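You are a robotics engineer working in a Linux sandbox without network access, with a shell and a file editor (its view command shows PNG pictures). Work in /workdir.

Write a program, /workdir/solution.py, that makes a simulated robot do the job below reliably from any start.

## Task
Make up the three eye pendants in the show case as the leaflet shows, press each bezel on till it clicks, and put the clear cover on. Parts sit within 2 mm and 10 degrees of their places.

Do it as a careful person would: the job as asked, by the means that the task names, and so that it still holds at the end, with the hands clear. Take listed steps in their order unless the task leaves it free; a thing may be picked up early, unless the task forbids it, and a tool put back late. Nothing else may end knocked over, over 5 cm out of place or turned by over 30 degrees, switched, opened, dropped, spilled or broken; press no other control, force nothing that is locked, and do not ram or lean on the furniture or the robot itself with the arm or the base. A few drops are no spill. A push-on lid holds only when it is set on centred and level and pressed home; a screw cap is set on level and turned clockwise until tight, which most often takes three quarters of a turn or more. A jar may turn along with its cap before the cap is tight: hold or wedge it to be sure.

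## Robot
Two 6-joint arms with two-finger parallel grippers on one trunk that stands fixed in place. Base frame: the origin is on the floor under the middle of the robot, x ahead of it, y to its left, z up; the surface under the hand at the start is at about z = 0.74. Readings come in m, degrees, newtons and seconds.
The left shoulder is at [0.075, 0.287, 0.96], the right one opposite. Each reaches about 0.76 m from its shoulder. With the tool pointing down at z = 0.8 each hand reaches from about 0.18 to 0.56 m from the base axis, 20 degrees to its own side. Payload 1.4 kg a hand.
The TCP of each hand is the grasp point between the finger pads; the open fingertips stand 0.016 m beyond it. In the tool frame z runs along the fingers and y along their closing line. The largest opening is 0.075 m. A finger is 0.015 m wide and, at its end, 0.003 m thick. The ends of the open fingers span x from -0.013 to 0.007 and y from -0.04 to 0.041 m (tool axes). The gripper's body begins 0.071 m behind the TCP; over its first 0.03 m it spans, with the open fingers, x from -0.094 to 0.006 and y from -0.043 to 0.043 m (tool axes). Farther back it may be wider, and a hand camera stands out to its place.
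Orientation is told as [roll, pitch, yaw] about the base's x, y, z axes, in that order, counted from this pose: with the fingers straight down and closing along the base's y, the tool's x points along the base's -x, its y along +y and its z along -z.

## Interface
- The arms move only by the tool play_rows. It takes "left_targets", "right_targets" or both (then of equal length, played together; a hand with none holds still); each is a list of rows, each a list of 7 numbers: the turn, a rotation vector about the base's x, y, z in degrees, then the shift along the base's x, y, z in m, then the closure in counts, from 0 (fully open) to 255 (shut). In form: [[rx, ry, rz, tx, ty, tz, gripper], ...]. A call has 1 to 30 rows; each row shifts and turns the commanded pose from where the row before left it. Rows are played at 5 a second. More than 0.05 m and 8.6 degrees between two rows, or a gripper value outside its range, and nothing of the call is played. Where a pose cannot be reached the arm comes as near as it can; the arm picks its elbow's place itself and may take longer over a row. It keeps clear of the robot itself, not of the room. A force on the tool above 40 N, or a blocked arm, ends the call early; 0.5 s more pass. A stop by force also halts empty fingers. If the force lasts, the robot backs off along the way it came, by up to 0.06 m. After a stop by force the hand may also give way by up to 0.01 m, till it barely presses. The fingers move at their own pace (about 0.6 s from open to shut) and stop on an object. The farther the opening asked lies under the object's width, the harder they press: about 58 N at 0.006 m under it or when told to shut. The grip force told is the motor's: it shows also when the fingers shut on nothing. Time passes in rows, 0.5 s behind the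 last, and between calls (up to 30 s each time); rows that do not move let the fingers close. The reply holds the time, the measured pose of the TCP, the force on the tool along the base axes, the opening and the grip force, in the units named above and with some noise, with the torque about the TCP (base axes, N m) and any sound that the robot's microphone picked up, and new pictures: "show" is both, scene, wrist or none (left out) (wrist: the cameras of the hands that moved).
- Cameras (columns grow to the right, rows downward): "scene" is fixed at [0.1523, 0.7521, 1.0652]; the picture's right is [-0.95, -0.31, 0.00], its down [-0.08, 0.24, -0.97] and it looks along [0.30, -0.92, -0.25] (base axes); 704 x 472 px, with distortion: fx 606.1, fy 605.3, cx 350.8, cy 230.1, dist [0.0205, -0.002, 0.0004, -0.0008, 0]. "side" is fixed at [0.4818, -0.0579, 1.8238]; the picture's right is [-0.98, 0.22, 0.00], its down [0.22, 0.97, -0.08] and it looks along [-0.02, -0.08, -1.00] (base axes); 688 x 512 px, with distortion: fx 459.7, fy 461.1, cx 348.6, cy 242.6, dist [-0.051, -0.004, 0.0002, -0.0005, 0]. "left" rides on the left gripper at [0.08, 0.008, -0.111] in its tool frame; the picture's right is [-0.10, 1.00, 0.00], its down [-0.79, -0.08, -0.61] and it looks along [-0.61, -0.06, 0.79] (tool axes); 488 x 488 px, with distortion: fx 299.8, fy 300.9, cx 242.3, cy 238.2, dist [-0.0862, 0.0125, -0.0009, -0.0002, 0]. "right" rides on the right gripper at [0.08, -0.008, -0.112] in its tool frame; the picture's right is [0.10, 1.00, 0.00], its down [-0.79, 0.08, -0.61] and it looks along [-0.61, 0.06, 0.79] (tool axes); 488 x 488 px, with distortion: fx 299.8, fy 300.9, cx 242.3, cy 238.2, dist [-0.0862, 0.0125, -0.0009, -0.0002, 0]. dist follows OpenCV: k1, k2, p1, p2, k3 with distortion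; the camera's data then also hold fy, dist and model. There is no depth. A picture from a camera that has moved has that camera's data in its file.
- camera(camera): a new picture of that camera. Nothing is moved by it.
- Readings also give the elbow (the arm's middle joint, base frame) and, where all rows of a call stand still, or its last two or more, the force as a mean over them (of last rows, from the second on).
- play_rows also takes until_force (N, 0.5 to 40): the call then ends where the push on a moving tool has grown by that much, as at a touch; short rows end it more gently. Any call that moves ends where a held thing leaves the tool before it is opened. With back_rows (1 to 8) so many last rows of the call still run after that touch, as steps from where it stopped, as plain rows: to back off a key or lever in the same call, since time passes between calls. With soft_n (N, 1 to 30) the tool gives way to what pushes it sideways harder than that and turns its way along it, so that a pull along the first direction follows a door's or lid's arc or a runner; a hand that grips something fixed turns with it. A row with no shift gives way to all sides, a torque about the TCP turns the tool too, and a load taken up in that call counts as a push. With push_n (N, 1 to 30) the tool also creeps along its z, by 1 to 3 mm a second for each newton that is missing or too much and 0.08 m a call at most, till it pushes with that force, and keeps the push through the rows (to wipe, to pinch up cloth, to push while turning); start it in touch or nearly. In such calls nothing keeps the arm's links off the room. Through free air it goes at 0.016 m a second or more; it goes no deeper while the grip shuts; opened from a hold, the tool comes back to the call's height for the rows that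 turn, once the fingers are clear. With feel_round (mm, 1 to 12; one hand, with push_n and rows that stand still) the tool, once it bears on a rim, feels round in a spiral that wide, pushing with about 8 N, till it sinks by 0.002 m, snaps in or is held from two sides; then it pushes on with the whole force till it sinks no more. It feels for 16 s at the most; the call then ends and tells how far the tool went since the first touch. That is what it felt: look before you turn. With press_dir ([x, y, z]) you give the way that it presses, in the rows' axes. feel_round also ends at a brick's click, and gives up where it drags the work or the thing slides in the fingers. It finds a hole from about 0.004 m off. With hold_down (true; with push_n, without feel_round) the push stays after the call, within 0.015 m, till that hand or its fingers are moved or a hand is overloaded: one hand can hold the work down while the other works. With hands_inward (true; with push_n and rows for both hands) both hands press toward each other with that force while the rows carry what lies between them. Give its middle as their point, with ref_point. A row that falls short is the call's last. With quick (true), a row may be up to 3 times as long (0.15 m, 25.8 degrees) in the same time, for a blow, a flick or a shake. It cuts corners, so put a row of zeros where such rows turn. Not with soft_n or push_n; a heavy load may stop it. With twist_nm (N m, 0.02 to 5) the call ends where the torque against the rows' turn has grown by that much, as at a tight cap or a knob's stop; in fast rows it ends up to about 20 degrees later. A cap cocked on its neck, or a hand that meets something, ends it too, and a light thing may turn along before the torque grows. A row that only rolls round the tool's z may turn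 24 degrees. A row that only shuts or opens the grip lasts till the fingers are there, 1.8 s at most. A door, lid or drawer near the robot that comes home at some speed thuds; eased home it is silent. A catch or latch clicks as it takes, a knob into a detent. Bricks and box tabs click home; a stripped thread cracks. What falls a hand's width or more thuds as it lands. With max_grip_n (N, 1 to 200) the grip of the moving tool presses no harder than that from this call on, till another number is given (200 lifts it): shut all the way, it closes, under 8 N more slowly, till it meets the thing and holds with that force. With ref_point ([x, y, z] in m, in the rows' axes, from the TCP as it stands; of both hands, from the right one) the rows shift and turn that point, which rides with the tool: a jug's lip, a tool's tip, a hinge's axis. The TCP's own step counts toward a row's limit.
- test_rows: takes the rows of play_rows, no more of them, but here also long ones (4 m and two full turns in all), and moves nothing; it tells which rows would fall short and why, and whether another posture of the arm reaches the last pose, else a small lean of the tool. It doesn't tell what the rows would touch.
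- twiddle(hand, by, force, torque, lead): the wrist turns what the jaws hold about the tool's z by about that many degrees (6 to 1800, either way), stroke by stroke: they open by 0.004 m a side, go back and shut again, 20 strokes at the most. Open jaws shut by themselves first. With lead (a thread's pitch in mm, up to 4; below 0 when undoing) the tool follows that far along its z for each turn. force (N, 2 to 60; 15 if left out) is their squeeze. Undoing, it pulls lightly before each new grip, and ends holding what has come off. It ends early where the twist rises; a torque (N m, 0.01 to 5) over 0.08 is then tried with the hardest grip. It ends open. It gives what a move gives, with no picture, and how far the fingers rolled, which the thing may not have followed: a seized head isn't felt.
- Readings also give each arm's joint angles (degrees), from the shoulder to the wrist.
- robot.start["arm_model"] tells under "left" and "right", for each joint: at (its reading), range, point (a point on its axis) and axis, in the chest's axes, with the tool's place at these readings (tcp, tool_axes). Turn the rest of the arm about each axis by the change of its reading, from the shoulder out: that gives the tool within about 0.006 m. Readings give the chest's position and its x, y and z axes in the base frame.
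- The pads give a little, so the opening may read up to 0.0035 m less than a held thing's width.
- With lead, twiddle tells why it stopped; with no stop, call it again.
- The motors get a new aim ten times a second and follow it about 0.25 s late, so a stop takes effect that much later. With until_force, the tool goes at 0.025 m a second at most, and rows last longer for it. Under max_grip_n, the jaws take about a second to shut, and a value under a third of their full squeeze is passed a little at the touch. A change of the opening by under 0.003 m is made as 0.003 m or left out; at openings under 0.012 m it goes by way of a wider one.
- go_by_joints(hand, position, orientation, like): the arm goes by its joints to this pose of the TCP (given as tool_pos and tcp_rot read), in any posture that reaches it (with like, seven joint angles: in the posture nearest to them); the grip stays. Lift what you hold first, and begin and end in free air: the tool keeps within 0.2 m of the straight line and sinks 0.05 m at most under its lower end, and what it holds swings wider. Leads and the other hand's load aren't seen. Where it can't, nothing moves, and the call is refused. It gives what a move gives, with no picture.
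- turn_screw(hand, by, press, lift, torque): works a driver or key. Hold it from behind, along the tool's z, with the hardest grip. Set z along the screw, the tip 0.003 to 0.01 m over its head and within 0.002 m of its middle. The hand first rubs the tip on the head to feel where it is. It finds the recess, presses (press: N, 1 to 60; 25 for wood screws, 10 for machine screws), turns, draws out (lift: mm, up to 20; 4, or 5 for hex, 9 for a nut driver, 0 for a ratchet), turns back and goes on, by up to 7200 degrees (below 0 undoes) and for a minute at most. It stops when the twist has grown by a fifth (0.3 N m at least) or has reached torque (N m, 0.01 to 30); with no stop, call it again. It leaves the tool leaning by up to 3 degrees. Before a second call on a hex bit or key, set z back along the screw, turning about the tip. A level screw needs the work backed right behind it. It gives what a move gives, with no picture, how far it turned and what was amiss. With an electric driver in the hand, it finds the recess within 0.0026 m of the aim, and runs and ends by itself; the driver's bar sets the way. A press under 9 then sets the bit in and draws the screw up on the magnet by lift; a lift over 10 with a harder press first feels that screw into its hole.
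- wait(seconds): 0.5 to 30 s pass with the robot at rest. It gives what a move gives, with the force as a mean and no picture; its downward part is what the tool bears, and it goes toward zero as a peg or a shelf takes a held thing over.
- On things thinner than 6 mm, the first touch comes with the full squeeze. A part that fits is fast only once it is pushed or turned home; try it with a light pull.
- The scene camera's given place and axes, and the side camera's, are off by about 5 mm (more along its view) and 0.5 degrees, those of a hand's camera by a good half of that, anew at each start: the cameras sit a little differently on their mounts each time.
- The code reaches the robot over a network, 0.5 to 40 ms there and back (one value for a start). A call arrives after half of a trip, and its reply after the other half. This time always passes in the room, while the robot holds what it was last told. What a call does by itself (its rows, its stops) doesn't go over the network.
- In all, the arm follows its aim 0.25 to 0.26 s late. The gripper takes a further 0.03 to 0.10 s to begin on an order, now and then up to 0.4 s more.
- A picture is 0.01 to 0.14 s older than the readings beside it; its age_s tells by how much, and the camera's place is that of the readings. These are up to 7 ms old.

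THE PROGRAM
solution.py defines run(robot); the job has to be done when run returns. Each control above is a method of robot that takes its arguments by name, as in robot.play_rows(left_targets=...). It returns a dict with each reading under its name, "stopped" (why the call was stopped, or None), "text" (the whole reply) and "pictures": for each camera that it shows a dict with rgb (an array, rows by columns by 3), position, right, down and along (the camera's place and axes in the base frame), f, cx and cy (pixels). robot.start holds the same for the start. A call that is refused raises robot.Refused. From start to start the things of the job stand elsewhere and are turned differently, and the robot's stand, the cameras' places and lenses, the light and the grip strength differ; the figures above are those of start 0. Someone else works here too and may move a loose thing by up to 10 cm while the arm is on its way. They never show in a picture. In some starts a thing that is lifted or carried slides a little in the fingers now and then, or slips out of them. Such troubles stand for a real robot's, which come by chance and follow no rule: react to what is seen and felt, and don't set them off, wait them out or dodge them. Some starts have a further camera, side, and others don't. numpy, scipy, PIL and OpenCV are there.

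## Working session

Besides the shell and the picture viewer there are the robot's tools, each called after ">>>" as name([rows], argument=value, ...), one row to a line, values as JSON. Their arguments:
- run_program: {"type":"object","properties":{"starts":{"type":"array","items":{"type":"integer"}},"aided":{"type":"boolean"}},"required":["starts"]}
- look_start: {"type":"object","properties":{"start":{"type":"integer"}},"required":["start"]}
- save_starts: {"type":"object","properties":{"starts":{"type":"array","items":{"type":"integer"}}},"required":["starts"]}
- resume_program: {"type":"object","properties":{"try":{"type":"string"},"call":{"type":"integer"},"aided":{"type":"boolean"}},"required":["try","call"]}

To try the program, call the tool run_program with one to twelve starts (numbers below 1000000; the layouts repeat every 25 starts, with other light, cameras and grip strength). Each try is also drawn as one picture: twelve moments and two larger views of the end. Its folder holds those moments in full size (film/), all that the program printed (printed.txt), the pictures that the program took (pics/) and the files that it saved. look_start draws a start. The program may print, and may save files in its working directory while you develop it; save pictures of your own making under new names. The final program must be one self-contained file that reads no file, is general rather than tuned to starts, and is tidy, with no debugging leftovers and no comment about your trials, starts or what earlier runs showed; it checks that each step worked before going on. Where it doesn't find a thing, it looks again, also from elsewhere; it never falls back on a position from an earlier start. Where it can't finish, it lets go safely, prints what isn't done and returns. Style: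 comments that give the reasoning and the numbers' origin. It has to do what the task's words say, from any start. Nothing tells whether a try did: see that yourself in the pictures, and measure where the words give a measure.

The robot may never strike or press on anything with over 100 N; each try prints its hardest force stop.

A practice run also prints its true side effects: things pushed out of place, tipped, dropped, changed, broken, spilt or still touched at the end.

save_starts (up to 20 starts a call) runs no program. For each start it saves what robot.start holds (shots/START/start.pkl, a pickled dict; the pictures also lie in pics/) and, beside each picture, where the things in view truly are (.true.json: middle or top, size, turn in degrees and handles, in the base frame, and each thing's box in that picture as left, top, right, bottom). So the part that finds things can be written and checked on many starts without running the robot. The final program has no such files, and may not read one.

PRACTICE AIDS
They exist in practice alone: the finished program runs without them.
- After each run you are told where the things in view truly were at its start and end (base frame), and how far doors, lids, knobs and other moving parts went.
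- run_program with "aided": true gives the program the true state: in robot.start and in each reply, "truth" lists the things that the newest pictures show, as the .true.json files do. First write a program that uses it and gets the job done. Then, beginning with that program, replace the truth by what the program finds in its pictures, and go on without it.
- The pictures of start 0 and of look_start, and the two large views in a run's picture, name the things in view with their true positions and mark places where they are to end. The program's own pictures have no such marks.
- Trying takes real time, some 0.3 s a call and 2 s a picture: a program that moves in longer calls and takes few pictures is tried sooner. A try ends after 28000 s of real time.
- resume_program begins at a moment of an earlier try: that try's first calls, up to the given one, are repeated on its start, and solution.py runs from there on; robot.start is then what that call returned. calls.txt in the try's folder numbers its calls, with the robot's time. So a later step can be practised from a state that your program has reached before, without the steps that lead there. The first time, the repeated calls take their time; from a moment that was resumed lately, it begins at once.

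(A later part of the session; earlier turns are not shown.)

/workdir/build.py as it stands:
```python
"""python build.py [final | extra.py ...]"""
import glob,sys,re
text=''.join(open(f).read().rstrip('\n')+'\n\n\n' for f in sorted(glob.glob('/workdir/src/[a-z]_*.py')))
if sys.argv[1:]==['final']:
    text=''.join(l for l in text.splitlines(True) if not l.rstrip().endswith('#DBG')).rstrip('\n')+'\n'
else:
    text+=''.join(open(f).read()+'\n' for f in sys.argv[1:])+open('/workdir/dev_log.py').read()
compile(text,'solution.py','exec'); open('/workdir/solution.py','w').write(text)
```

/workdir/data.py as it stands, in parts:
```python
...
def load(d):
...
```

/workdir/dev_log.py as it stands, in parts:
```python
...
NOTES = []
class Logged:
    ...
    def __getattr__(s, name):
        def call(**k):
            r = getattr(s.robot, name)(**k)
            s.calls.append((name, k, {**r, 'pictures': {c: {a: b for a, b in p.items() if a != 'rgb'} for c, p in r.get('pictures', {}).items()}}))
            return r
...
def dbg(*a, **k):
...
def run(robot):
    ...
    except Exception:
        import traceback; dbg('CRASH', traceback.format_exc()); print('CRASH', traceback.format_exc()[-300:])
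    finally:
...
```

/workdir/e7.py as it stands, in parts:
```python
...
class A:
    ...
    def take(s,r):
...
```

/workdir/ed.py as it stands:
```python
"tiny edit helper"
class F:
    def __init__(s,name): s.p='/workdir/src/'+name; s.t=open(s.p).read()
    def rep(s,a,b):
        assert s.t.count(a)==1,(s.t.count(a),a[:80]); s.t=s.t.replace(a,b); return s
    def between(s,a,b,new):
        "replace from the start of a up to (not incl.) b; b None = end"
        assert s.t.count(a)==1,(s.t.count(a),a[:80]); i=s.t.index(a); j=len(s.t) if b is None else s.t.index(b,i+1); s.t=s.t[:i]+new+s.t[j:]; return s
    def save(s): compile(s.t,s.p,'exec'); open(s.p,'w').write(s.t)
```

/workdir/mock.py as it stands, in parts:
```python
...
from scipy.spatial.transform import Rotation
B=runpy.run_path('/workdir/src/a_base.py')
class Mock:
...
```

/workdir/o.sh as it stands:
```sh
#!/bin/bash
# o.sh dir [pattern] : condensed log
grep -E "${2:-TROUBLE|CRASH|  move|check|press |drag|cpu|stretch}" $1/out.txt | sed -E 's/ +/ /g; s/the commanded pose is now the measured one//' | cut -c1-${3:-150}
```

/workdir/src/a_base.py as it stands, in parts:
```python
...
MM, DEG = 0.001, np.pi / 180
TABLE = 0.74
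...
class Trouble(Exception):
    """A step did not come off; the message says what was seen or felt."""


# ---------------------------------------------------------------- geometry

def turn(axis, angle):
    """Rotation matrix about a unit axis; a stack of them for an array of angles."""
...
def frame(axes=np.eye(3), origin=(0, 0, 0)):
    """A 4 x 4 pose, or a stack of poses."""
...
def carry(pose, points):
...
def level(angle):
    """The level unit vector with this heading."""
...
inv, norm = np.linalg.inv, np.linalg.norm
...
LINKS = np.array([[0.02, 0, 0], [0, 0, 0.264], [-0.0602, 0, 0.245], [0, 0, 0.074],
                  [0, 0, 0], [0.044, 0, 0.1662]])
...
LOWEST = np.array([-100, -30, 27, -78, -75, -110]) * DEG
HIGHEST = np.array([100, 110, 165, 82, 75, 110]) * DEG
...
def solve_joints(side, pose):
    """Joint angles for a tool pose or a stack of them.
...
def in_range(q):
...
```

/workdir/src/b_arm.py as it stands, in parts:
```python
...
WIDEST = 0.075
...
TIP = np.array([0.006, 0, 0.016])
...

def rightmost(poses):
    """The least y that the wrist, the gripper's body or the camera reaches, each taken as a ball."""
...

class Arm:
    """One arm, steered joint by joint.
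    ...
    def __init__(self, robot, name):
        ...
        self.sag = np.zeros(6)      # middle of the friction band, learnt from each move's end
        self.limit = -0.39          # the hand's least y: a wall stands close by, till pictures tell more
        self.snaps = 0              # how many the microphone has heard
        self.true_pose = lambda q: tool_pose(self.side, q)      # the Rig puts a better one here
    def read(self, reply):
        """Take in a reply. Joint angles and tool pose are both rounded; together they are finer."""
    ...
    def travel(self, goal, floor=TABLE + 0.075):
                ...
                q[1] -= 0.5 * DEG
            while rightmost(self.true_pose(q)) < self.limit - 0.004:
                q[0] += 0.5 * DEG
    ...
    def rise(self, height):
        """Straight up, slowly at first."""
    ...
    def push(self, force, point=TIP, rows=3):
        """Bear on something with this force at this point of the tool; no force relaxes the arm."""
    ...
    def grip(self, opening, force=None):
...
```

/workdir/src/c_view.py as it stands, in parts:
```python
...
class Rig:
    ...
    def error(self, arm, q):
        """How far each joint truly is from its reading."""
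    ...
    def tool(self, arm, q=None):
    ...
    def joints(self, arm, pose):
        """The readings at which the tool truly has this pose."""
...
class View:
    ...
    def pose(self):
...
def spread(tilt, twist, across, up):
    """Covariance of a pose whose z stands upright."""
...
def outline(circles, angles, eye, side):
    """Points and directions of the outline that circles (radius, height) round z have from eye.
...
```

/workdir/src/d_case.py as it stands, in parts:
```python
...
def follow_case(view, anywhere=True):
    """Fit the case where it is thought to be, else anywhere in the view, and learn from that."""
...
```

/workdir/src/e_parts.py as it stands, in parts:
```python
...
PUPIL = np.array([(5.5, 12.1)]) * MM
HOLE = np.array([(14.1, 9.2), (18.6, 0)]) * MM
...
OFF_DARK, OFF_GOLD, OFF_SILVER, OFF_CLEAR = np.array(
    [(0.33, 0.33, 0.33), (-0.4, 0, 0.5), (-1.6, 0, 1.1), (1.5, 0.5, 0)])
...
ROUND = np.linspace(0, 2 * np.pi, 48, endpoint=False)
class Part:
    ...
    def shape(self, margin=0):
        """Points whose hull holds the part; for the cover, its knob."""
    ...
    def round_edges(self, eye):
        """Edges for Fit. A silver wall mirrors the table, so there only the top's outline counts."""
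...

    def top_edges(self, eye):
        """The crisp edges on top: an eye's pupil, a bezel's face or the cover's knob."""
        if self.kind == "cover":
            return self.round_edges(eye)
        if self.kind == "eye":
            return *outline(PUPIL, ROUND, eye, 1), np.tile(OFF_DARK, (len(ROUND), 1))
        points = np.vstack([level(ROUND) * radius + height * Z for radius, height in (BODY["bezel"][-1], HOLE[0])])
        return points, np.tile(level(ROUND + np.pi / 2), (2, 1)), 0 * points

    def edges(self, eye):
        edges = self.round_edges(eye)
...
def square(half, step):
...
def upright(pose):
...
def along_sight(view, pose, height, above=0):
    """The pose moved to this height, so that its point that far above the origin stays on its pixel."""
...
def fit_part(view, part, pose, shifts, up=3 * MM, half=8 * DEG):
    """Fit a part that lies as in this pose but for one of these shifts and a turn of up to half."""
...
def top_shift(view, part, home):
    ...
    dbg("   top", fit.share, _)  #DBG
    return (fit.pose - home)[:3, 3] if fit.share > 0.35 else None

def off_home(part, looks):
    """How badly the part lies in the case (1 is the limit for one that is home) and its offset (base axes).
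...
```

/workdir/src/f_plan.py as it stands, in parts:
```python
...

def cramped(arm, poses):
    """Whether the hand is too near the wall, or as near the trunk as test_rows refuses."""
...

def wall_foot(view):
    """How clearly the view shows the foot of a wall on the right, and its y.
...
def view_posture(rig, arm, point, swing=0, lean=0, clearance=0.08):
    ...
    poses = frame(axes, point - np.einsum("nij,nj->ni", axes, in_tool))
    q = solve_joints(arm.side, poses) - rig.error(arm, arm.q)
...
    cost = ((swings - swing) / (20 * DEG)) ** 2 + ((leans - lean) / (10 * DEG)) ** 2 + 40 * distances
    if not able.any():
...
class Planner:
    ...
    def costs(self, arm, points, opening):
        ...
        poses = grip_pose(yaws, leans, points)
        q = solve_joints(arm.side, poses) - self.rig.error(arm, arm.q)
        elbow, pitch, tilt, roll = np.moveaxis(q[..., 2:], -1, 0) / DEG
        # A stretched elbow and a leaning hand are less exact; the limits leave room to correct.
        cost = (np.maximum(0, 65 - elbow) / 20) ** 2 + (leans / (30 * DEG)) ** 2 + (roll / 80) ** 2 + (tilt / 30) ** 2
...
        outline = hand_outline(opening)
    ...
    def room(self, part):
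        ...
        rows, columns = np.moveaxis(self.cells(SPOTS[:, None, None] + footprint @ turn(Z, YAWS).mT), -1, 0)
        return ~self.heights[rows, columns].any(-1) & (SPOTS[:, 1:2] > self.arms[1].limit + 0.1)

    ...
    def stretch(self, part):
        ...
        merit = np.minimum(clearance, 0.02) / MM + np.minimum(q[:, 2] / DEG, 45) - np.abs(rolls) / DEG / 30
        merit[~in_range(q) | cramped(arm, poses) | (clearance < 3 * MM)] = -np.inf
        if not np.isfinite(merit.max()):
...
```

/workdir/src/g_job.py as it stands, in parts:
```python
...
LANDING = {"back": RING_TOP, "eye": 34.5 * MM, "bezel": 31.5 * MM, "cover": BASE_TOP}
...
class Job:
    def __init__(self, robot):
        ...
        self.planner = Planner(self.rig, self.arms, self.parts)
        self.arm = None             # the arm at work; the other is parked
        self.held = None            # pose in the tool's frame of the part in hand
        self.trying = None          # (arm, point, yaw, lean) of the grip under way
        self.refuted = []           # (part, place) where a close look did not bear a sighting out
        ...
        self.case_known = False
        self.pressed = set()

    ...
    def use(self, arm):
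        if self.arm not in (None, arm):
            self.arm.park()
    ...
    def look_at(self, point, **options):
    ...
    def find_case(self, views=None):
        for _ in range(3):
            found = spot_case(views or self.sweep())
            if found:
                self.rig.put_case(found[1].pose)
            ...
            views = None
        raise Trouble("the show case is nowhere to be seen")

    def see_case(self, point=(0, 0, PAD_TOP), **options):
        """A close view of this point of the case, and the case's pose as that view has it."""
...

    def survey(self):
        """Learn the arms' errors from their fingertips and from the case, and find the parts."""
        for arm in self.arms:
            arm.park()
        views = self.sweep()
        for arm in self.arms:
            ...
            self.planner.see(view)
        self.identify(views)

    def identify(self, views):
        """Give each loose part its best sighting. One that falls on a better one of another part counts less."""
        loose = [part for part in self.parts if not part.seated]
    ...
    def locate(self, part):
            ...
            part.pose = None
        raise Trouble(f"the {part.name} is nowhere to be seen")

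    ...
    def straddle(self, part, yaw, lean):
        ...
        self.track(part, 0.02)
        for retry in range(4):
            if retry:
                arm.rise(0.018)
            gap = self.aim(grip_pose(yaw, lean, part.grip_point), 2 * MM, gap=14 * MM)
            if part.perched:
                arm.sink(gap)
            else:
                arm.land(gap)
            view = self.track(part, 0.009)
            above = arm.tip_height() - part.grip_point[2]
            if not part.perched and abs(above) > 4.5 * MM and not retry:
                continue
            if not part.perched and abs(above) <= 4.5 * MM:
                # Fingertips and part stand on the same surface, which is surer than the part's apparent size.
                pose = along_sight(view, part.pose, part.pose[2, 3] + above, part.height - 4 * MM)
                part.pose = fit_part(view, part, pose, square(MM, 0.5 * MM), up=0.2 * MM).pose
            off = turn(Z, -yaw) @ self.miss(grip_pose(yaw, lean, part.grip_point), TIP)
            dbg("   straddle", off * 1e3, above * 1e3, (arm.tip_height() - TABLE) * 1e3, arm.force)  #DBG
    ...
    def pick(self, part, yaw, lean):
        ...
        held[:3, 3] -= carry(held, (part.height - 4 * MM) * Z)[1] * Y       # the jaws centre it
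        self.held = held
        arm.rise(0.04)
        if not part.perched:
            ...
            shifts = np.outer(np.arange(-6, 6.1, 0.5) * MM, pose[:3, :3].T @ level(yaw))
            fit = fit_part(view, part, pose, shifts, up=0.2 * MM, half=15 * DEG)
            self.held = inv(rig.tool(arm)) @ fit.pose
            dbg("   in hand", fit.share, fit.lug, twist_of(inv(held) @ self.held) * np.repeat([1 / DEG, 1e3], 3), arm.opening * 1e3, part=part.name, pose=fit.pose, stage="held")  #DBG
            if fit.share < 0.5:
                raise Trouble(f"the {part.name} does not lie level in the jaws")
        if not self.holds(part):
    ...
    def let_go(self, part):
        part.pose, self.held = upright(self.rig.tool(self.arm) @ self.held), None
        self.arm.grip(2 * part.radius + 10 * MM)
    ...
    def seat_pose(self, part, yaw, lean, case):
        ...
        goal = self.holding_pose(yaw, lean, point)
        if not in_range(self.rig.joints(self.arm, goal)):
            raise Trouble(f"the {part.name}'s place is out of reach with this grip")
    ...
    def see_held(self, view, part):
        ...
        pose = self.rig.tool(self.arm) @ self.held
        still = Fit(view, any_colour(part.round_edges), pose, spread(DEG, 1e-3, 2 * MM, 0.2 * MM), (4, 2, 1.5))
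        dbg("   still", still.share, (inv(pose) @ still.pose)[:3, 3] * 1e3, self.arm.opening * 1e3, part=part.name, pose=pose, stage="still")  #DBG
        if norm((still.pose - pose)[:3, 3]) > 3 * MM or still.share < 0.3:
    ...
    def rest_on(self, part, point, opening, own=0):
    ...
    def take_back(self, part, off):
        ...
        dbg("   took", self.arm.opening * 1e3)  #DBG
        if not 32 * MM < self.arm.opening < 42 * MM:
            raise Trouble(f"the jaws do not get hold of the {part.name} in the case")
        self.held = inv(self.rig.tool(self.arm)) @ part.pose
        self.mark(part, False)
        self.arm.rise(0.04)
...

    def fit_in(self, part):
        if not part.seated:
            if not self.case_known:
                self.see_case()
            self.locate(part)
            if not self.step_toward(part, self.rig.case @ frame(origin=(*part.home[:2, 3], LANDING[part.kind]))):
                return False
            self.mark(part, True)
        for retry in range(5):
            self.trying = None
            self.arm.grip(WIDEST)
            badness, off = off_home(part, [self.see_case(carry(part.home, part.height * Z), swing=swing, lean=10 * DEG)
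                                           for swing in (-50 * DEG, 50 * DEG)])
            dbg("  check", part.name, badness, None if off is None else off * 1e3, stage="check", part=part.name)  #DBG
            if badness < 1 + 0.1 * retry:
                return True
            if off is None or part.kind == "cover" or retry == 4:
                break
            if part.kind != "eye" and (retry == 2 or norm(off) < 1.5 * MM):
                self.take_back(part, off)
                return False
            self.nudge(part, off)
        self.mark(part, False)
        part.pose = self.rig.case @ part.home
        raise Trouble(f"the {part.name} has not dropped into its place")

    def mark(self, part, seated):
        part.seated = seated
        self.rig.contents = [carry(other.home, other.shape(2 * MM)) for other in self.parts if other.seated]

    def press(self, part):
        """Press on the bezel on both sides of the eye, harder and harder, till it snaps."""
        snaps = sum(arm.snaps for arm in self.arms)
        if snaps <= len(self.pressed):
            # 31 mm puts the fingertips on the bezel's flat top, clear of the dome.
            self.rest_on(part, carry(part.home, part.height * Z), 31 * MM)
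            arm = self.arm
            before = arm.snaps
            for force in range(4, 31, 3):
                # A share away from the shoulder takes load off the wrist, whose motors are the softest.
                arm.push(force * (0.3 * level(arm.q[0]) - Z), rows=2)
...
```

>>> run_program(starts=[9,18,0], aided=true)

```text
start 9: the program ran to its end; ended at 1832 s after 1459 calls; force stops 0; side effects: none; picture: runs/020_start9/film.png
truly, at the start (base frame, m): show case middle [0.377, 0.059, 0.755], turned 103.0 degrees; locket back middle [0.452, -0.114, 0.744], turned 102.0 degrees; locket eye middle [0.372, 0.327, 0.746], turned 29.0 degrees; locket back middle [0.499, -0.23, 0.744], turned 13.0 degrees; locket eye middle [0.381, 0.234, 0.746], turned -145.0 degrees; locket back middle [0.524, -0.013, 0.744], turned -49.0 degrees; locket eye middle [0.529, 0.147, 0.746], turned -50.0 degrees; case cover middle [0.676, 0.368, 0.766], turned 122.0 degrees; snap bezel middle [0.566, -0.189, 0.745], turned 78.0 degrees; snap bezel middle [0.264, -0.02, 0.745], turned 137.0 degrees; snap bezel middle [0.502, -0.347, 0.745], turned -146.0 degrees; drying board middle [0.46, 0.285, 0.747], turned -90.0 degrees
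truly, at the end (base frame, m): show case middle [0.378, 0.059, 0.755], turned 103.0 degrees; locket back middle [0.389, 0.005, 0.77], turned 103.0 degrees; locket eye middle [0.394, 0.005, 0.778], turned -8.0 degrees; locket back middle [0.376, 0.059, 0.77], turned 101.0 degrees; locket eye middle [0.381, 0.059, 0.778], turned -175.0 degrees; locket back middle [0.364, 0.114, 0.77], turned 102.0 degrees; locket eye middle [0.369, 0.114, 0.778], turned -65.0 degrees; case cover middle [0.676, 0.368, 0.766], turned 122.0 degrees; snap bezel middle [0.394, 0.006, 0.776], turned 130.0 degrees; snap bezel middle [0.381, 0.059, 0.776], turned 157.0 degrees; snap bezel middle [0.369, 0.114, 0.777], turned -86.0 degrees; drying board middle [0.46, 0.285, 0.747], turned -90.0 degrees; clay horn middle [0.45, 0.53, 0.76], turned -90.0 degrees; clay horn middle [0.508, 0.53, 0.76], turned -90.0 degrees; clay horn middle [0.566, 0.53, 0.76], turned -90.0 degrees; clay horn middle [0.624, 0.53, 0.76], turned -90.0 degrees
Stopped, because the black bezel is nowhere to be seen. Not done: black bezel, cover.

start 18: the program ran to its end; ended at 61 s after 42 calls; force stops 0; side effects: none; picture: runs/020_start18/film.png
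truly, at the start (base frame, m): show case middle [0.347, -0.203, 0.755], turned -3.0 degrees; locket back middle [0.556, -0.29, 0.744], turned 180.0 degrees; locket eye middle [0.574, 0.018, 0.746], turned 65.0 degrees; locket back middle [0.38, -0.303, 0.744], turned -36.0 degrees; locket eye middle [0.551, 0.209, 0.746], turned 149.0 degrees; locket back middle [0.541, -0.372, 0.744], turned 124.0 degrees; locket eye middle [0.624, 0.136, 0.746], turned -46.0 degrees; case cover middle [0.351, -0.016, 0.766], turned 67.0 degrees; snap bezel middle [0.618, -0.237, 0.745], turned 174.0 degrees; snap bezel middle [0.521, -0.164, 0.745], turned -171.0 degrees; snap bezel middle [0.491, -0.084, 0.745], turned 80.0 degrees; drying board middle [0.505, 0.209, 0.747], turned -82.0 degrees
truly, at the end (base frame, m): show case middle [0.347, -0.203, 0.755], turned -3.0 degrees; locket back middle [0.556, -0.29, 0.744], turned 180.0 degrees; locket eye middle [0.574, 0.018, 0.746], turned 65.0 degrees; locket back middle [0.38, -0.303, 0.744], turned -36.0 degrees; locket eye middle [0.551, 0.209, 0.746], turned 149.0 degrees; locket back middle [0.541, -0.372, 0.744], turned 124.0 degrees; locket eye middle [0.624, 0.136, 0.746], turned -46.0 degrees; case cover middle [0.351, -0.016, 0.766], turned 67.0 degrees; snap bezel middle [0.618, -0.237, 0.745], turned 174.0 degrees; snap bezel middle [0.521, -0.164, 0.745], turned -171.0 degrees; snap bezel middle [0.491, -0.084, 0.745], turned 80.0 degrees; clay horn middle [0.45, 0.43, 0.76], turned -90.0 degrees; drying board middle [0.505, 0.209, 0.747], turned -82.0 degrees; clay horn middle [0.508, 0.43, 0.76], turned -90.0 degrees; clay horn middle [0.566, 0.43, 0.76], turned -90.0 degrees; dragon eye middle [0.45,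 0.555, 0.75], turned -65.0 degrees
Stopped, because the left arm was stopped: out of reach. Not done: gold back, silver back, black back, green eye, blue eye, orange eye, gold bezel, silver bezel, black bezel, cover.

start 0: the program ran to its end; ended at 79 s after 57 calls; force stops 0; side effects: none; picture: runs/020_start0/film.png
truly, at the start (base frame, m): show case middle [0.56, -0.04, 0.755], turned -82.0 degrees; locket back middle [0.564, -0.315, 0.744], turned -163.0 degrees; locket eye middle [0.418, -0.084, 0.746], turned -24.0 degrees; locket back middle [0.358, -0.172, 0.744], turned 165.0 degrees; locket eye middle [0.378, 0.284, 0.75], turned 85.0 degrees; locket back middle [0.413, -0.406, 0.744], turned -103.0 degrees; locket eye middle [0.381, 0.073, 0.746], turned 158.0 degrees; case cover middle [0.575, 0.21, 0.766], turned -75.0 degrees; snap bezel middle [0.703, -0.366, 0.745], turned -13.0 degrees; snap bezel middle [0.586, -0.192, 0.745], turned 145.0 degrees; snap bezel middle [0.505, -0.467, 0.745], turned -143.0 degrees; drying board middle [0.424, 0.198, 0.747], turned -82.0 degrees
truly, at the end (base frame, m): show case middle [0.56, -0.04, 0.755], turned -82.0 degrees; locket back middle [0.564, -0.315, 0.744], turned -163.0 degrees; locket eye middle [0.418, -0.084, 0.746], turned -24.0 degrees; locket back middle [0.358, -0.172, 0.744], turned 165.0 degrees; locket eye middle [0.378, 0.284, 0.75], turned 85.0 degrees; locket back middle [0.413, -0.406, 0.744], turned -103.0 degrees; locket eye middle [0.381, 0.073, 0.746], turned 158.0 degrees; case cover middle [0.575, 0.21, 0.766], turned -75.0 degrees; snap bezel middle [0.703, -0.366, 0.745], turned -13.0 degrees; snap bezel middle [0.586, -0.192, 0.745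], turned 145.0 degrees; snap bezel middle [0.505, -0.467, 0.745], turned -143.0 degrees; drying board middle [0.424, 0.198, 0.747], turned -82.0 degrees; clay horn middle [0.45, 0.43, 0.76], turned -90.0 degrees; clay horn middle [0.508, 0.43, 0.76], turned -90.0 degrees; clay horn middle [0.566, 0.43, 0.76], turned -90.0 degrees; clay eyelid middle [0.533, 0.533, 0.757], turned -94.0 degrees
Stopped, because the show case does not show clearly. Not done: gold back, silver back, black back, green eye, blue eye, orange eye, gold bezel, silver bezel, black bezel, cover.
```

```bash
cd /workdir; ./o.sh runs/020_start9 "TROUBLE|CRASH|  move|check|press |drag|cpu|wall|top|took" | grep -v " top 1.0\| top 0.9" | head -48; echo; cat runs/020_start18/out.txt | sed -E 's/ +/ /g'; python why.py runs/020_start18 | cut -c1-400;  echo; cat runs/020_start0/out.txt | sed -E 's/ +/ /g'; python - <<'E'
from data import *
L=load('runs/020_start0'); print([n for n in L['num'] if n>28])
E
```

```text
46 wall 1.02 -0.44
59 move gold back right 30.0 5.0 30.0 None 
89 check gold back 0.37 [-0.45 0.42 0. ]
92 move silver back right 330.0 10.0 60.0 None 
122 check silver back 0.29 [ 0.03 -0.07 0. ]
125 move black back right 20.0 25.0 60.0 [ 0.3 -0.08 0.74] 
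145 move black back left 260.0 5.0 10.0 None 
168 check black back 0.44 [ 0.1 -0.9 -0. ]
171 move green eye left 0.0 5.0 320.0 None 
198 check green eye 0.46 [0.25 0.5 0. ]
201 move blue eye left 350.0 5.0 320.0 None 
233 check blue eye 0.23 [-0.01 -0.4 0. ]
236 move orange eye left 340.0 10.0 330.0 None 
258 check orange eye 0.37 [ 0.24 -0.69 -0. ]
262 move gold bezel right 10.0 20.0 40.0 None 
265 TROUBLE the gold bezel is not where it was
272 move gold bezel right 10.0 5.0 40.0 None 
287 TROUBLE the gold bezel does not lie level in the jaws
297 move gold bezel right 10.0 5.0 40.0 None 
307 TROUBLE the gold bezel does not lie level in the jaws
317 move gold bezel right 10.0 5.0 40.0 None 
333 TROUBLE the gold bezel does not lie level in the jaws
343 move gold bezel right 10.0 5.0 40.0 None 
358 TROUBLE the gold bezel does not lie level in the jaws
368 move gold bezel right 0.0 5.0 40.0 None 
394 top 0.7 0.65
394 top 0.74 0.63
394 check gold bezel 0.51 [ 0.16 -0.41 0. ]
394 press gold bezel
405 press 19 1 [-3.6 -1.5 19.3]
410 move silver bezel left 300.0 5.0 320.0 None 
442 top 0.86 0.86
442 top 0.77 0.8
442 check silver bezel 0.49 [-0.42 -0.24 0. ]
442 press silver bezel
453 press 19 1 [-3. 2.9 19. ]
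459 move black bezel right 350.0 20.0 50.0 None 
488 top 0.23 0.56
488 check black bezel inf None
488 TROUBLE the black bezel has not dropped into its place
578 TROUBLE the black bezel is nowhere to be seen
688 TROUBLE the black bezel is nowhere to be seen
798 TROUBLE the black bezel is nowhere to be seen
908 TROUBLE the black bezel is nowhere to be seen
1018 TROUBLE the black bezel is nowhere to be seen
1128 TROUBLE the black bezel is nowhere to be seen
1238 TROUBLE the black bezel is nowhere to be seen
1348 TROUBLE the black bezel is nowhere to be seen

29 case 0.96 363 surprise 1.09 [ 0.07 1.13 0. 0.08 -0. 3.81]
31 case 0.94 346 surprise 1.5 [0.77 0.32 0.22 4.84 3.55 0.65]
33 case 0.97 290 surprise 1.64 [ 0.16 0.24 -0.01 0.89 0.07 -1.66]
35 case 0.89 352 surprise 1.71 [-0.04 -0.28 0.09 1.48 -0.95 -0.38]
37 case 0.93 306 surprise 0.85 [ 0.05 0.14 0.02 0.36 -0.65 0.05]
40 case 0.9 343 surprise 2.68 [-0.97 0.38 2.67 -8.78 7.58 2.89]
42 cpu 2.73
start18 41 left hand out of reach, approached as far as the arm can: row 7 (row 7: the arm would meet the other arm; short by 0.008 m and 6.0 degrees) [57.5, 60.2, 0.0, 39.9, 59.9, 74.9, -32.4] [0.3374, -0.1734, 0.8686] [-1.5, 2.5, -0.1]

29 case 0.99 327 surprise 2.24 [ 4.91 0.83 0.04 0.16 -0.94 11. ]
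31 case 0.96 348 surprise 1.89 [ 3.85 0.21 2.35 -8.66 27.74 15.62]
33 case 0.97 321 surprise 1.41 [ 0.16 -0.39 -0.25 1.44 2.96 0.82]
35 case 0.9 324 surprise 1.2 [ 0.01 -0.58 -0. 1.4 0.13 -0.54]
37 case 0.96 231 surprise 0.64 [ 0.06 0.03 -0.07 1.03 0.39 0.21]
40 case 0.93 317 surprise 0.62 [-0.03 -0.12 0.16 -0.67 0.62 -0.76]
42 case 0.98 295 surprise 1.28 [ 0.05 -0.09 -0.16 0.96 -0.24 -1.67]
44 case 0.89 313 surprise 0.89 [ 0.16 0.34 0.03 -0.96 0.35 0.01]
48 case 0.91 333 surprise 0.71 [ 0.05 0.09 0. 0.74 -0.39 -0.28]
52 case 0.92 334 surprise 0.36 [ 0.05 0.03 0.05 0.3 -0.06 0.02]
56 case 0.92 333 surprise 0.8 [ 0.04 0.11 0.11 -1.01 0.96 -0.3 ]
57 cpu 4.87
[29, 31, 33, 35, 37, 40, 42, 44, 46, 48, 50, 52, 54, 56]
```

```bash
cd /workdir; awk '$1>=259 && $1<=307' runs/020_start9/out.txt | grep -v aim | sed -E 's/ +/ /g' | cut -c1-130; python pv.py runs/020_start9 262 265 284 287 307 486 488 -c 244,150,300,300 -s 1.2 -k 4; cp tmp/s.png tmp/a.png; python pv.py runs/020_start0 37 46 48 -c 244,244,488,488 -s 0.98 -k 3;  python -c "
import cv2,numpy as np
a=cv2.imread('tmp/a.png');b=cv2.imread('tmp/s.png');b=cv2.resize(b,(a.shape[1],b.shape[0]));cv2.imwrite('tmp/s.png',np.vstack([a,b]))"
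```

```text
262 examine gold bezel 0.86 1 [ 573.09 -176.73 735.56] -0.0
262 plan 0.89 pick 0.45
262 move gold bezel right 10.0 20.0 40.0 None 
265 track 0.0 1 [ 1.2 -10.8 -0. ]
265 TROUBLE the gold bezel is not where it was
267 fit_in gold bezel
270 examine gold bezel 0.81 1 [ 509.64 -157.17 735.6 ] -0.0
272 examine gold bezel 0.78 1 [ 509.8 -155.51 735.81] 0.0
272 plan 0.18 pick 0.14
272 move gold bezel right 10.0 5.0 40.0 None 
275 track 0.83 1 [ 1.45 -3.13 -0.33]
279 track 0.82 1 [-1.3 0.93 0.96]
279 straddle [ 4.87 -0.13 0.07] 2.35 -1.21 [-0.4 0.2 3.2]
284 track 0.83 1 [ 1.59 1.63 -1.95]
284 straddle [-0.93 -0.59 0.06] 2.01 -1.23 [-0.8 -0.4 2.3]
285 gripped 40.0 21.1
287 in hand 0.44 1 [ 0.08 0.22 -0. 0.91 0.4 -0.03] 40.0
287 TROUBLE the gold bezel does not lie level in the jaws
294 fit_in gold bezel
297 examine gold bezel 0.83 1 [ 487.77 -199.26 735.84] -0.0
297 plan 0.06 pick 0.03
297 move gold bezel right 10.0 5.0 40.0 None 
300 track 0.82 1 [ 0.53 -1.41 0.03]
304 track 0.79 1 [-0.78 0.27 0.91]
304 straddle [3.3 0.92 0.06] 2.19 -1.03 [-2.5 0.7 3.5]
305 gripped 40.0 21.7
307 in hand 0.39 1 [-0.06 0.08 0. 0.7 0.46 -0.04] 40.0
307 TROUBLE the gold bezel does not lie level in the jaws
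```

View /workdir/tmp/s.png

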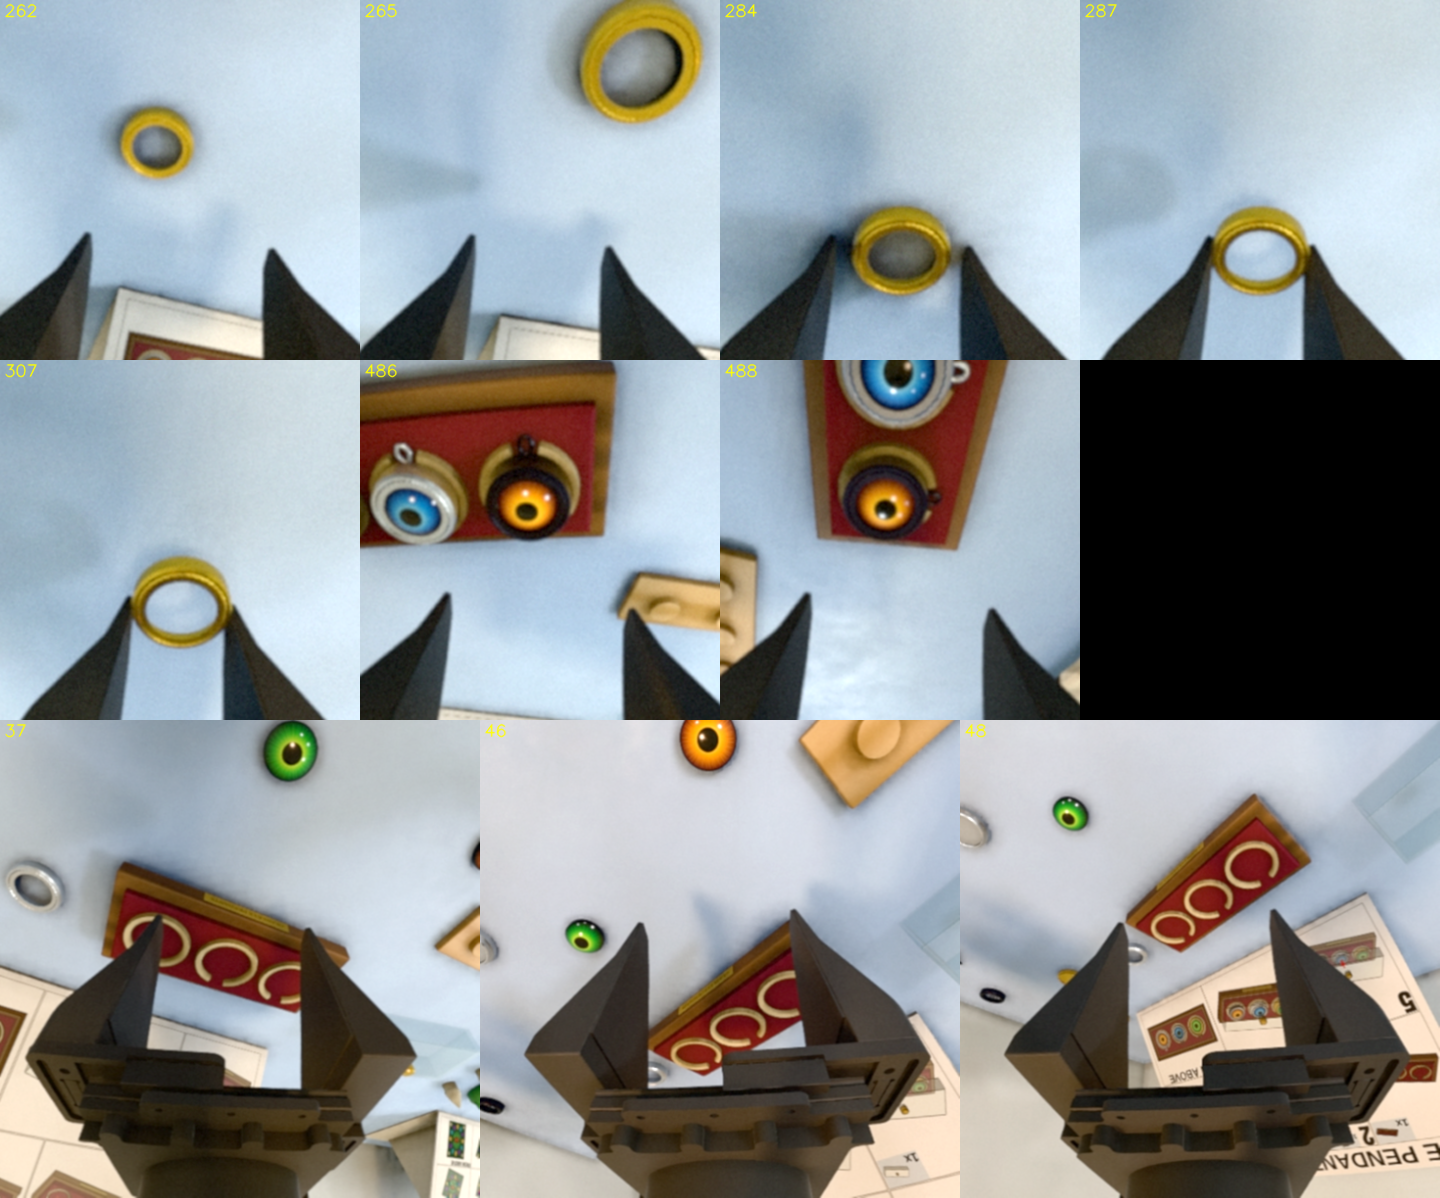

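```bash
cd /workdir; python - <<'E'
from ed import F
f=F('b_arm.py')
f.between('def rightmost','class Arm:','''def span(poses):
    """The least and the greatest y of the wrist, the gripper's body and the camera, each taken as a ball."""
    middles, radii = np.array([-LINKS[5], (-0.044, 0, -0.1), (0.095, 0, -0.112)]), [0.07, 0.066, 0.035]
    across = poses[..., 1, :3] @ middles.T + poses[..., 1, 3:]
    return (across - radii).min(-1), (across + radii).max(-1)


''')
f.rep('''        self.limit = -0.39          # the hand's least y: a wall stands close by, till pictures tell more
''','''        # The hand's range of y. It ends 3 cm short of the other, parked hand, and on the right at a wall,
        # which is taken to be close by till pictures tell more.
        self.lane = [-0.22, np.inf] if self.side > 0 else [-0.39, 0.22]
''')
f.rep("while rightmost(self.true_pose(q)) < self.limit - 0.004:","while span(self.true_pose(q))[0] < self.lane[0] - 0.004:")
f.save()
f=F('f_plan.py')
f.between('def cramped','def wall_foot','''def postures(rig, arm, poses):
    """Joint readings for a stack of tool poses, and which of them the arm can take."""
    exact = solve_joints(arm.side, poses)
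    q = exact - rig.error(arm, arm.q)
    camera, wrist = [poses[..., 0, :3] @ point + poses[..., 0, 3] for point in ([0.09, 0, -0.111], -LINKS[5])]
    least, greatest = span(poses)
    # The limits for the camera, the wrist and the elbow are where test_rows finds the trunk too near.
    return q, (in_range(q) & (exact[..., 2] > LOWEST[2]) & (least > arm.lane[0]) & (greatest < arm.lane[1])
               & (camera > 0.198) & (wrist > 0.205) & (q[..., 2] < 156 * DEG))


''')
f.rep('''    q = solve_joints(arm.side, poses) - rig.error(arm, arm.q)
    able = in_range(q) & ~cramped(arm, poses) & (q[:, 2] < 155 * DEG) & (poses[:, 2, 3] > TABLE + TIP[2] + clearance)
''','''    able = postures(rig, arm, poses)[1] & (poses[:, 2, 3] > TABLE + TIP[2] + clearance)
''')
f.rep('''        q = solve_joints(arm.side, poses) - self.rig.error(arm, arm.q)
        elbow,''','''        q, able = postures(self.rig, arm, poses)
        elbow,''')
f.rep("able = in_range(q) & (np.abs(roll) < 100) & (pitch < 76) & (elbow < 157) & ~cramped(arm, poses)","able &= (np.abs(roll) < 100) & (pitch < 76)")
f.rep('''        q = solve_joints(arm.side, poses) - self.rig.error(arm, arm.q)
        merit =''','''        q, able = postures(self.rig, arm, poses)
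        merit =''').rep("merit[~in_range(q) | cramped(arm, poses) | (clearance","merit[~able | (clearance")
f.rep("self.arms[1].limit + 0.1","self.arms[1].lane[0] + 0.1")
f.save()
f=F('e_parts.py')
f.between('''    def top_edges''','''    def edges(''','''    def top_edges(self, eye):
        """The edges that show while it lies in the case: an eye's pupil, else the outline and a bezel's face."""
        if self.kind == "eye":
            return *outline(PUPIL, ROUND, eye, 1), np.tile(OFF_DARK, (len(ROUND), 1))
        points, lines, colours = self.round_edges(eye)
        if self.kind == "bezel":
            points[len(ROUND):] = level(ROUND[::2]) * HOLE[0, 0] + HOLE[0, 1] * Z
        return points, lines, colours * (self.kind == "cover")

''')
f.rep("if fit.share > 0.35 else None","if fit.share > 0.3 else None")
f.save()
f=F('a_base.py')
f.rep('''    """A step did not come off; the message says what was seen or felt."""
''','''    """A step did not come off; the message says what was seen or felt."""


class Lost(Trouble):
    """A thing was looked for from all round, in vain."""
''').save()
f=F('g_job.py')
f.rep('''        for arm in self.arms:
            arm.limit = (wall if clear > 0.3 else -0.6) + 0.012
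''','''        self.arms[1].lane[0] = (wall if clear > 0.3 else -0.6) + 0.012
''')
f.rep('raise Trouble("the show case is nowhere','raise Lost("the show case is nowhere').rep('raise Trouble(f"the {part.name} is nowhere','raise Lost(f"the {part.name} is nowhere')
f.between('''        for _ in range(3):
            if not self.case_known:
                self.find_case()''','''    def survey''','''        for retry in range(4):
            if not self.case_known:
                self.find_case()
            place = carry(self.rig.case, point)
            view = self.look_at(place, **options)
            fit = follow_case(view)
            if fit and norm(carry(self.rig.case, point) - place) < 0.025:
                return view, view.pose @ fit.seen
            if not fit:
                self.case_known = bool(follow_case(self.look_at(place, clearance=0.17)))
                options["clearance"] = 0.1 + 0.02 * retry
        raise Trouble("the show case does not show clearly")

''')
f.rep('''                pose = along_sight(view, part.pose, part.pose[2, 3] + above, part.height - 4 * MM)
                part.pose = fit_part(view, part, pose, square(MM, 0.5 * MM), up=0.2 * MM).pose
''','''                part.pose = along_sight(view, part.pose, part.pose[2, 3] + above, part.height - 4 * MM)
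''')
f.rep('''            fit = fit_part(view, part, pose, shifts, up=0.2 * MM, half=15 * DEG)
            self.held = inv(rig.tool(arm)) @ fit.pose
''','''            fit = fit_part(view, part, pose, shifts, half=15 * DEG)
            self.held = inv(rig.tool(arm)) @ along_sight(view, fit.pose, pose[2, 3], part.height - 4 * MM)
''')
f.rep('''            if fit.share < 0.5:
                raise Trouble(f"the {part.name} does not lie level''','''            if fit.share < 0.45:
                raise Trouble(f"the {part.name} does not lie level''')
f.rep('''spread(DEG, 1e-3, 2 * MM, 0.2 * MM), (4, 2, 1.5))
        dbg("   still", still.share, (inv(pose) @ still.pose)[:3, 3] * 1e3,''','''spread(DEG, 1e-3, 2 * MM, 2 * MM), (4, 2, 1.5))
        still.pose = along_sight(view, still.pose, pose[2, 3], part.height - 4 * MM)
        dbg("   still", still.share, (inv(pose) @ still.pose)[:3, 3] * 1e3,''')
f.rep("if not in_range(self.rig.joints(self.arm, goal)):","if norm((self.rig.tool(self.arm, np.clip(self.rig.joints(self.arm, goal), LOWEST, HIGHEST)) - goal)[:3, 3]) > MM:")
f.rep("if not 32 * MM < self.arm.opening < 42 * MM:","if not (32 if part.kind == \"back\" else 38.6) * MM < self.arm.opening < 42 * MM:")
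f.between('''    def fit_in(''',None,'''    def fit_in(self, part):
        if not part.seated:
            if not self.case_known:
                self.see_case()
            self.locate(part)
            if not self.step_toward(part, self.rig.case @ frame(origin=(*part.home[:2, 3], LANDING[part.kind]))):
                return False
            self.mark(part, True)
        return self.settle(part) and (part.kind != "bezel" or self.press(part))

    def mark(self, part, seated):
        part.seated = seated
        self.rig.contents = [carry(other.home, other.shape(2 * MM)) for other in self.parts if other.seated]

    def settle(self, part):
        """See that a part which was let go over its seat lies right. False if it has to be put in anew."""
        for retry in range(5):
            self.trying = None
            self.arm.grip(WIDEST)
            badness, off = off_home(part, [self.see_case(carry(part.home, part.height * Z), swing=swing * DEG, lean=10 * DEG)
                                           for swing in np.array([-50, 50]) + (0, 20, -20)[retry % 3]])
            dbg("  check", part.name, badness, None if off is None else off * 1e3, stage="check", part=part.name)  #DBG
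            if badness < 1 + 0.1 * retry:
                return True
            if off is None and retry == 0:
                continue
            if off is None or part.kind == "cover" or retry == 4:
                break
            if part.kind != "eye" and (retry >= 2 or norm(off) < 1.5 * MM):
                self.take_back(part, off)
                return False
            self.nudge(part, off)
        # The click is a surer sign of a bezel than its looks.
        if part.kind == "bezel" and self.press(part, tries=1):
            return True
        self.mark(part, False)
        part.pose = self.rig.case @ part.home
        return False

    def press(self, part, tries=3):
        """Press on a bezel on both sides of the eye, harder and harder, till it snaps. False if it doesn't."""
        for retry in range(tries):
            if part in self.clicked:
                break
            # 31 mm puts the fingertips on the bezel's flat top, clear of the dome.
            before = sum(arm.snaps for arm in self.arms)
            try:
                self.rest_on(part, carry(part.home, part.height * Z), 31 * MM)
                for force in range(4, 31, 3):
                    # A share away from the shoulder takes load off the wrist, whose motors are the softest.
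                    self.arm.push(force * ((0.3, 0.45, 0.15)[retry] * level(self.arm.q[0]) - Z), rows=2)
                    if sum(arm.snaps for arm in self.arms) > before:
                        break
                dbg("   press", force, self.arm.force)  #DBG
            finally:
                if sum(arm.snaps for arm in self.arms) > before:
                    self.clicked.add(part)
            self.arm.push(0 * Z)
            self.arm.rise(0.03)
            if part not in self.clicked:
                self.planner.failures.append(self.trying)
        if part not in self.clicked and tries > 1:
            self.take_back(part, np.zeros(3))
        return part in self.clicked

    def recover(self):
        """After a trouble: put down what is still held, and get the hand clear."""
        arm, part = self.arm, self.in_hand
        if self.trying:
            self.planner.failures.append(self.trying)
        arm.push(0 * Z)
        if part and arm.opening > part.radius:
            self.set_aside(part)
        elif part:
            self.let_go(part)
            part.pose[2, 3], part.perched = TABLE, False
        else:
            if arm.closure == 255 and arm.opening > 5 * MM:
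                arm.grip(arm.opening + 8 * MM)
            arm.rise(0.03)

    def persist(self, step, *part):
        """Repeat a step till it is done, clearing up after each trouble."""
        patience, trouble = 12, None
        while patience > 0:
            try:
                if trouble:
                    self.recover()
                trouble = self.trying = None
                dbg(step.__name__, *[p.name for p in part])  #DBG
                if step(*part):
                    return
            except (Trouble, self.robot.Refused) as latest:
                dbg("TROUBLE", str(latest)[:200])  #DBG
                trouble = latest
            patience -= 6 if isinstance(trouble, Lost) else 1
        raise Trouble(trouble or f"the {part[0].name} does not go into its place")

    def withdraw(self):
        """Leave the hands empty and clear of the work."""
        for step in (self.recover, self.recover, self.arm.park):
            try:
                if step == self.arm.park or self.in_hand:
                    step()
            except (Trouble, self.robot.Refused) as trouble:
                print(f"While clearing away, {trouble}.")


def run(robot):
    job = Job(robot)
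    undone = list(job.parts)
    try:
        job.persist(job.survey)
        for part in job.parts:
            if part.kind == "eye":
                job.persist(job.lay_flat, part)
        while undone:
            job.persist(job.fit_in, undone[0])
            undone.pop(0)
        print("The three pendants are made up and the cover is on.")
    except Trouble as trouble:
        print(f"Stopped, because {trouble}. Not in place: {', '.join(part.name for part in undone)}.")
    job.withdraw()
''')
f.rep("self.pressed = set()","self.clicked = set()        # the bezels that have snapped on")
f.rep("self.arm = None             # the arm at work; the other is parked","self.arm = self.arms[0]     # the arm at work; the other is parked")
f.rep("        self.held = None            # pose in the tool's frame of the part in hand\n","        self.in_hand = None         # the part in its jaws\n        self.held = None            # that part's pose in the tool's frame\n")
f.rep("if self.arm not in (None, arm):","if self.arm is not arm:")
f.rep("        self.held = held\n","        self.in_hand, self.held = part, held\n")
f.rep("part.pose, self.held = upright(self.rig.tool(self.arm) @ self.held), None","part.pose, self.in_hand = upright(self.rig.tool(self.arm) @ self.held), None")
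f.rep("        self.held = inv(self.rig.tool(self.arm)) @ part.pose\n","        self.in_hand, self.held = part, inv(self.rig.tool(self.arm)) @ part.pose\n")
f.rep("        self.identify(views)\n\n","        self.identify(views)\n        return True\n\n")
f.save()
s=open('dev_log.py').read()
s=s.replace("            r = getattr(s.robot, name)(**k)\n","            if len(s.calls) > 750 or sum(1 for n in NOTES if n[1][:1] == ('TROUBLE',)) > 7: raise RuntimeError('dev cap')\n            r = getattr(s.robot, name)(**k)\n").replace("print('CRASH', traceback.format_exc()[-300:])","print('CRASH', traceback.format_exc()[-100:])")
open('dev_log.py','w').write(s)
E
python build.py; python t18.py add runs/020_start9 >/dev/null; python t20.py bezel all 2>&1 | tail -3; sed -i 's/o=off_home(p,s\[.looks.\]); bad=.*/b,o=off_home(p,s["looks"]); bad=(p.tilt>2)!=(b>1)/; s/\*\[l\[:40\] for l in LOG\],.*/"b %.2f"%b,*[l[:22] for l in LOG])/' t20.py;  python t20.py bezel all | sed -E 's/ +/ /g'; python t20.py back eye | sed -E 's/ +/ /g'
```

```text
    o=off_home(p,s['looks']); bad=(p.tilt>2)!=(o is None or o.any())
                                                            ^^^^^
AttributeError: 'tuple' object has no attribute 'any'
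 01912 504 silver bezel 5 [3.5 0.3 1.8] b 1.63 top 0.6 0.9 top 0.8 0.9 off 5.7 0.0 [2.6 1.3 2
 01548 207 gold bezel 0 [0.1 0.9 0.8] b 0.55 top 0.8 0.8 top 0.7 0.8 off 1.9 0.0 [1.1 0.7 0
 01548 229 gold bezel 0 [ 0.1 0.9 -0.2] b 0.27 top 0.8 0.8 top 0.9 0.8 off 0.9 0.0 [ 0.6 -0.2
 01912 334 gold bezel 0 [1. 0.5 0.8] b 0.65 top 0.7 0.8 top 0.8 0.8 off 2.3 0.0 [ 0.8 -0.3
 01912 370 silver bezel 0 [-0.6 0.1 0.8] b 0.45 top 0.9 1.0 top 0.7 1.0 off 1.6 0.0 [ 0.1 -0.6
 01912 438 silver bezel 0 [-0.8 -0.9 0.8] b 0.43 top 0.9 0.9 top 0.9 1.0 off 1.5 0.0 [-0.5 -0.7
 01912 551 silver bezel 0 [1.6 0.7 0.8] b 0.65 top 0.9 1.0 top 0.5 1.0 off 2.3 0.0 [0.5 0.6 1
 01912 598 silver bezel 0 [ 0.4 -0.1 0.8] b 0.48 top 0.9 1.0 top 0.7 1.0 off 1.7 0.0 [ 0.6 -0.2
 01912 656 silver bezel 0 [ 0.4 -0.1 0.8] b 0.52 top 0.9 0.9 top 0.5 1.0 off 1.8 0.0 [ 0.2 -0.1
 01912 711 silver bezel 0 [-0.6 0.1 0.8] b 0.54 top 0.8 1.0 top 0.7 0.9 off 1.9 0.0 [-0.3 -0.7
 0199 294 gold bezel 0 [ 0.3 -0.4 0.8] b 0.37 top 0.8 0.7 top 0.8 0.7 off 1.3 0.0 [0.3 0.2 1
 0199 343 silver bezel 0 [-0.7 0.1 0.8] b 0.46 top 0.9 0.9 top 0.8 0.8 off 1.6 0.0 [-0.1 -0.3
 0209 394 gold bezel 0 [ 0.3 -0.4 0.8] b 0.39 top 0.8 0.7 top 0.9 0.7 off 1.4 0.0 [ 0.2 -0.1
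 0209 442 silver bezel 0 [-0.7 0.1 0.8] b 0.44 top 0.8 0.9 top 0.8 0.9 off 1.5 0.0 [-0.4 -0.4
 0209 488 black bezel 0 [-0.9 -0.6 0.8] b 0.43 top 0.5 0.6 top 0.4 0.5 off 1.5 0.0 [ 0.2 0.1
 01423 35 gold back 9 [ 4. -0.9 2.8] b 3.33 off 5.4 25.0 [ 1.3 -4.
 01423 149 blue eye 8 [-4.2 0.4 2. ] b 2.61 top 1.0 1.0 top 1.0 1.0 off 5.2 0.0 [0.8 4. 1
 01423 134 blue eye 7 [-3.2 1.3 2. ] b 1.81 top 0.8 1.0 top 1.0 1.0 off 3.6 0.0 [0.8 2. 1
 01548 37 gold back 7 [-2.9 0.7 2.8] b 3.60 off 4.1 27.0 [0.1 3.2 
 01548 97 black back 7 [-2.5 -0.2 2.8] b 2.31 off 3.9 5.0 [0.6 3.4 2
 01548 133 green eye 7 [0.3 2.9 2. ] b 1.95 top 1.0 1.0 top 1.0 1.0 off 3.9 0.0 [2.3 0.7 1
 01912 160 black back 5 [-0.3 0.1 1.8] b 2.80 off 2.0 21.0 [-0.4 0.
 01912 308 orange eye 5 [-0.8 1.3 2. ] b 1.04 top 1.0 1.0 top 1.0 1.0 off 2.1 0.0 [ 0.6 -0.2
```

```bash
cd /workdir; python - <<'E'
from ed import F
f=F('g_job.py')
f.rep('''        if not (32 if part.kind == "back" else 38.6) * MM < self.arm.opening < 42 * MM:
''','''        if not (32 if part.kind == "back" else 38.6) * MM < self.arm.opening < 42 * MM:
            # Without its bezel a pendant is narrower: then the bezel has to be looked for.
            self.mark(part, part.kind == "back" or self.arm.opening > 42 * MM)
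''').save()
E
python build.py
```

```text
(no output)
```

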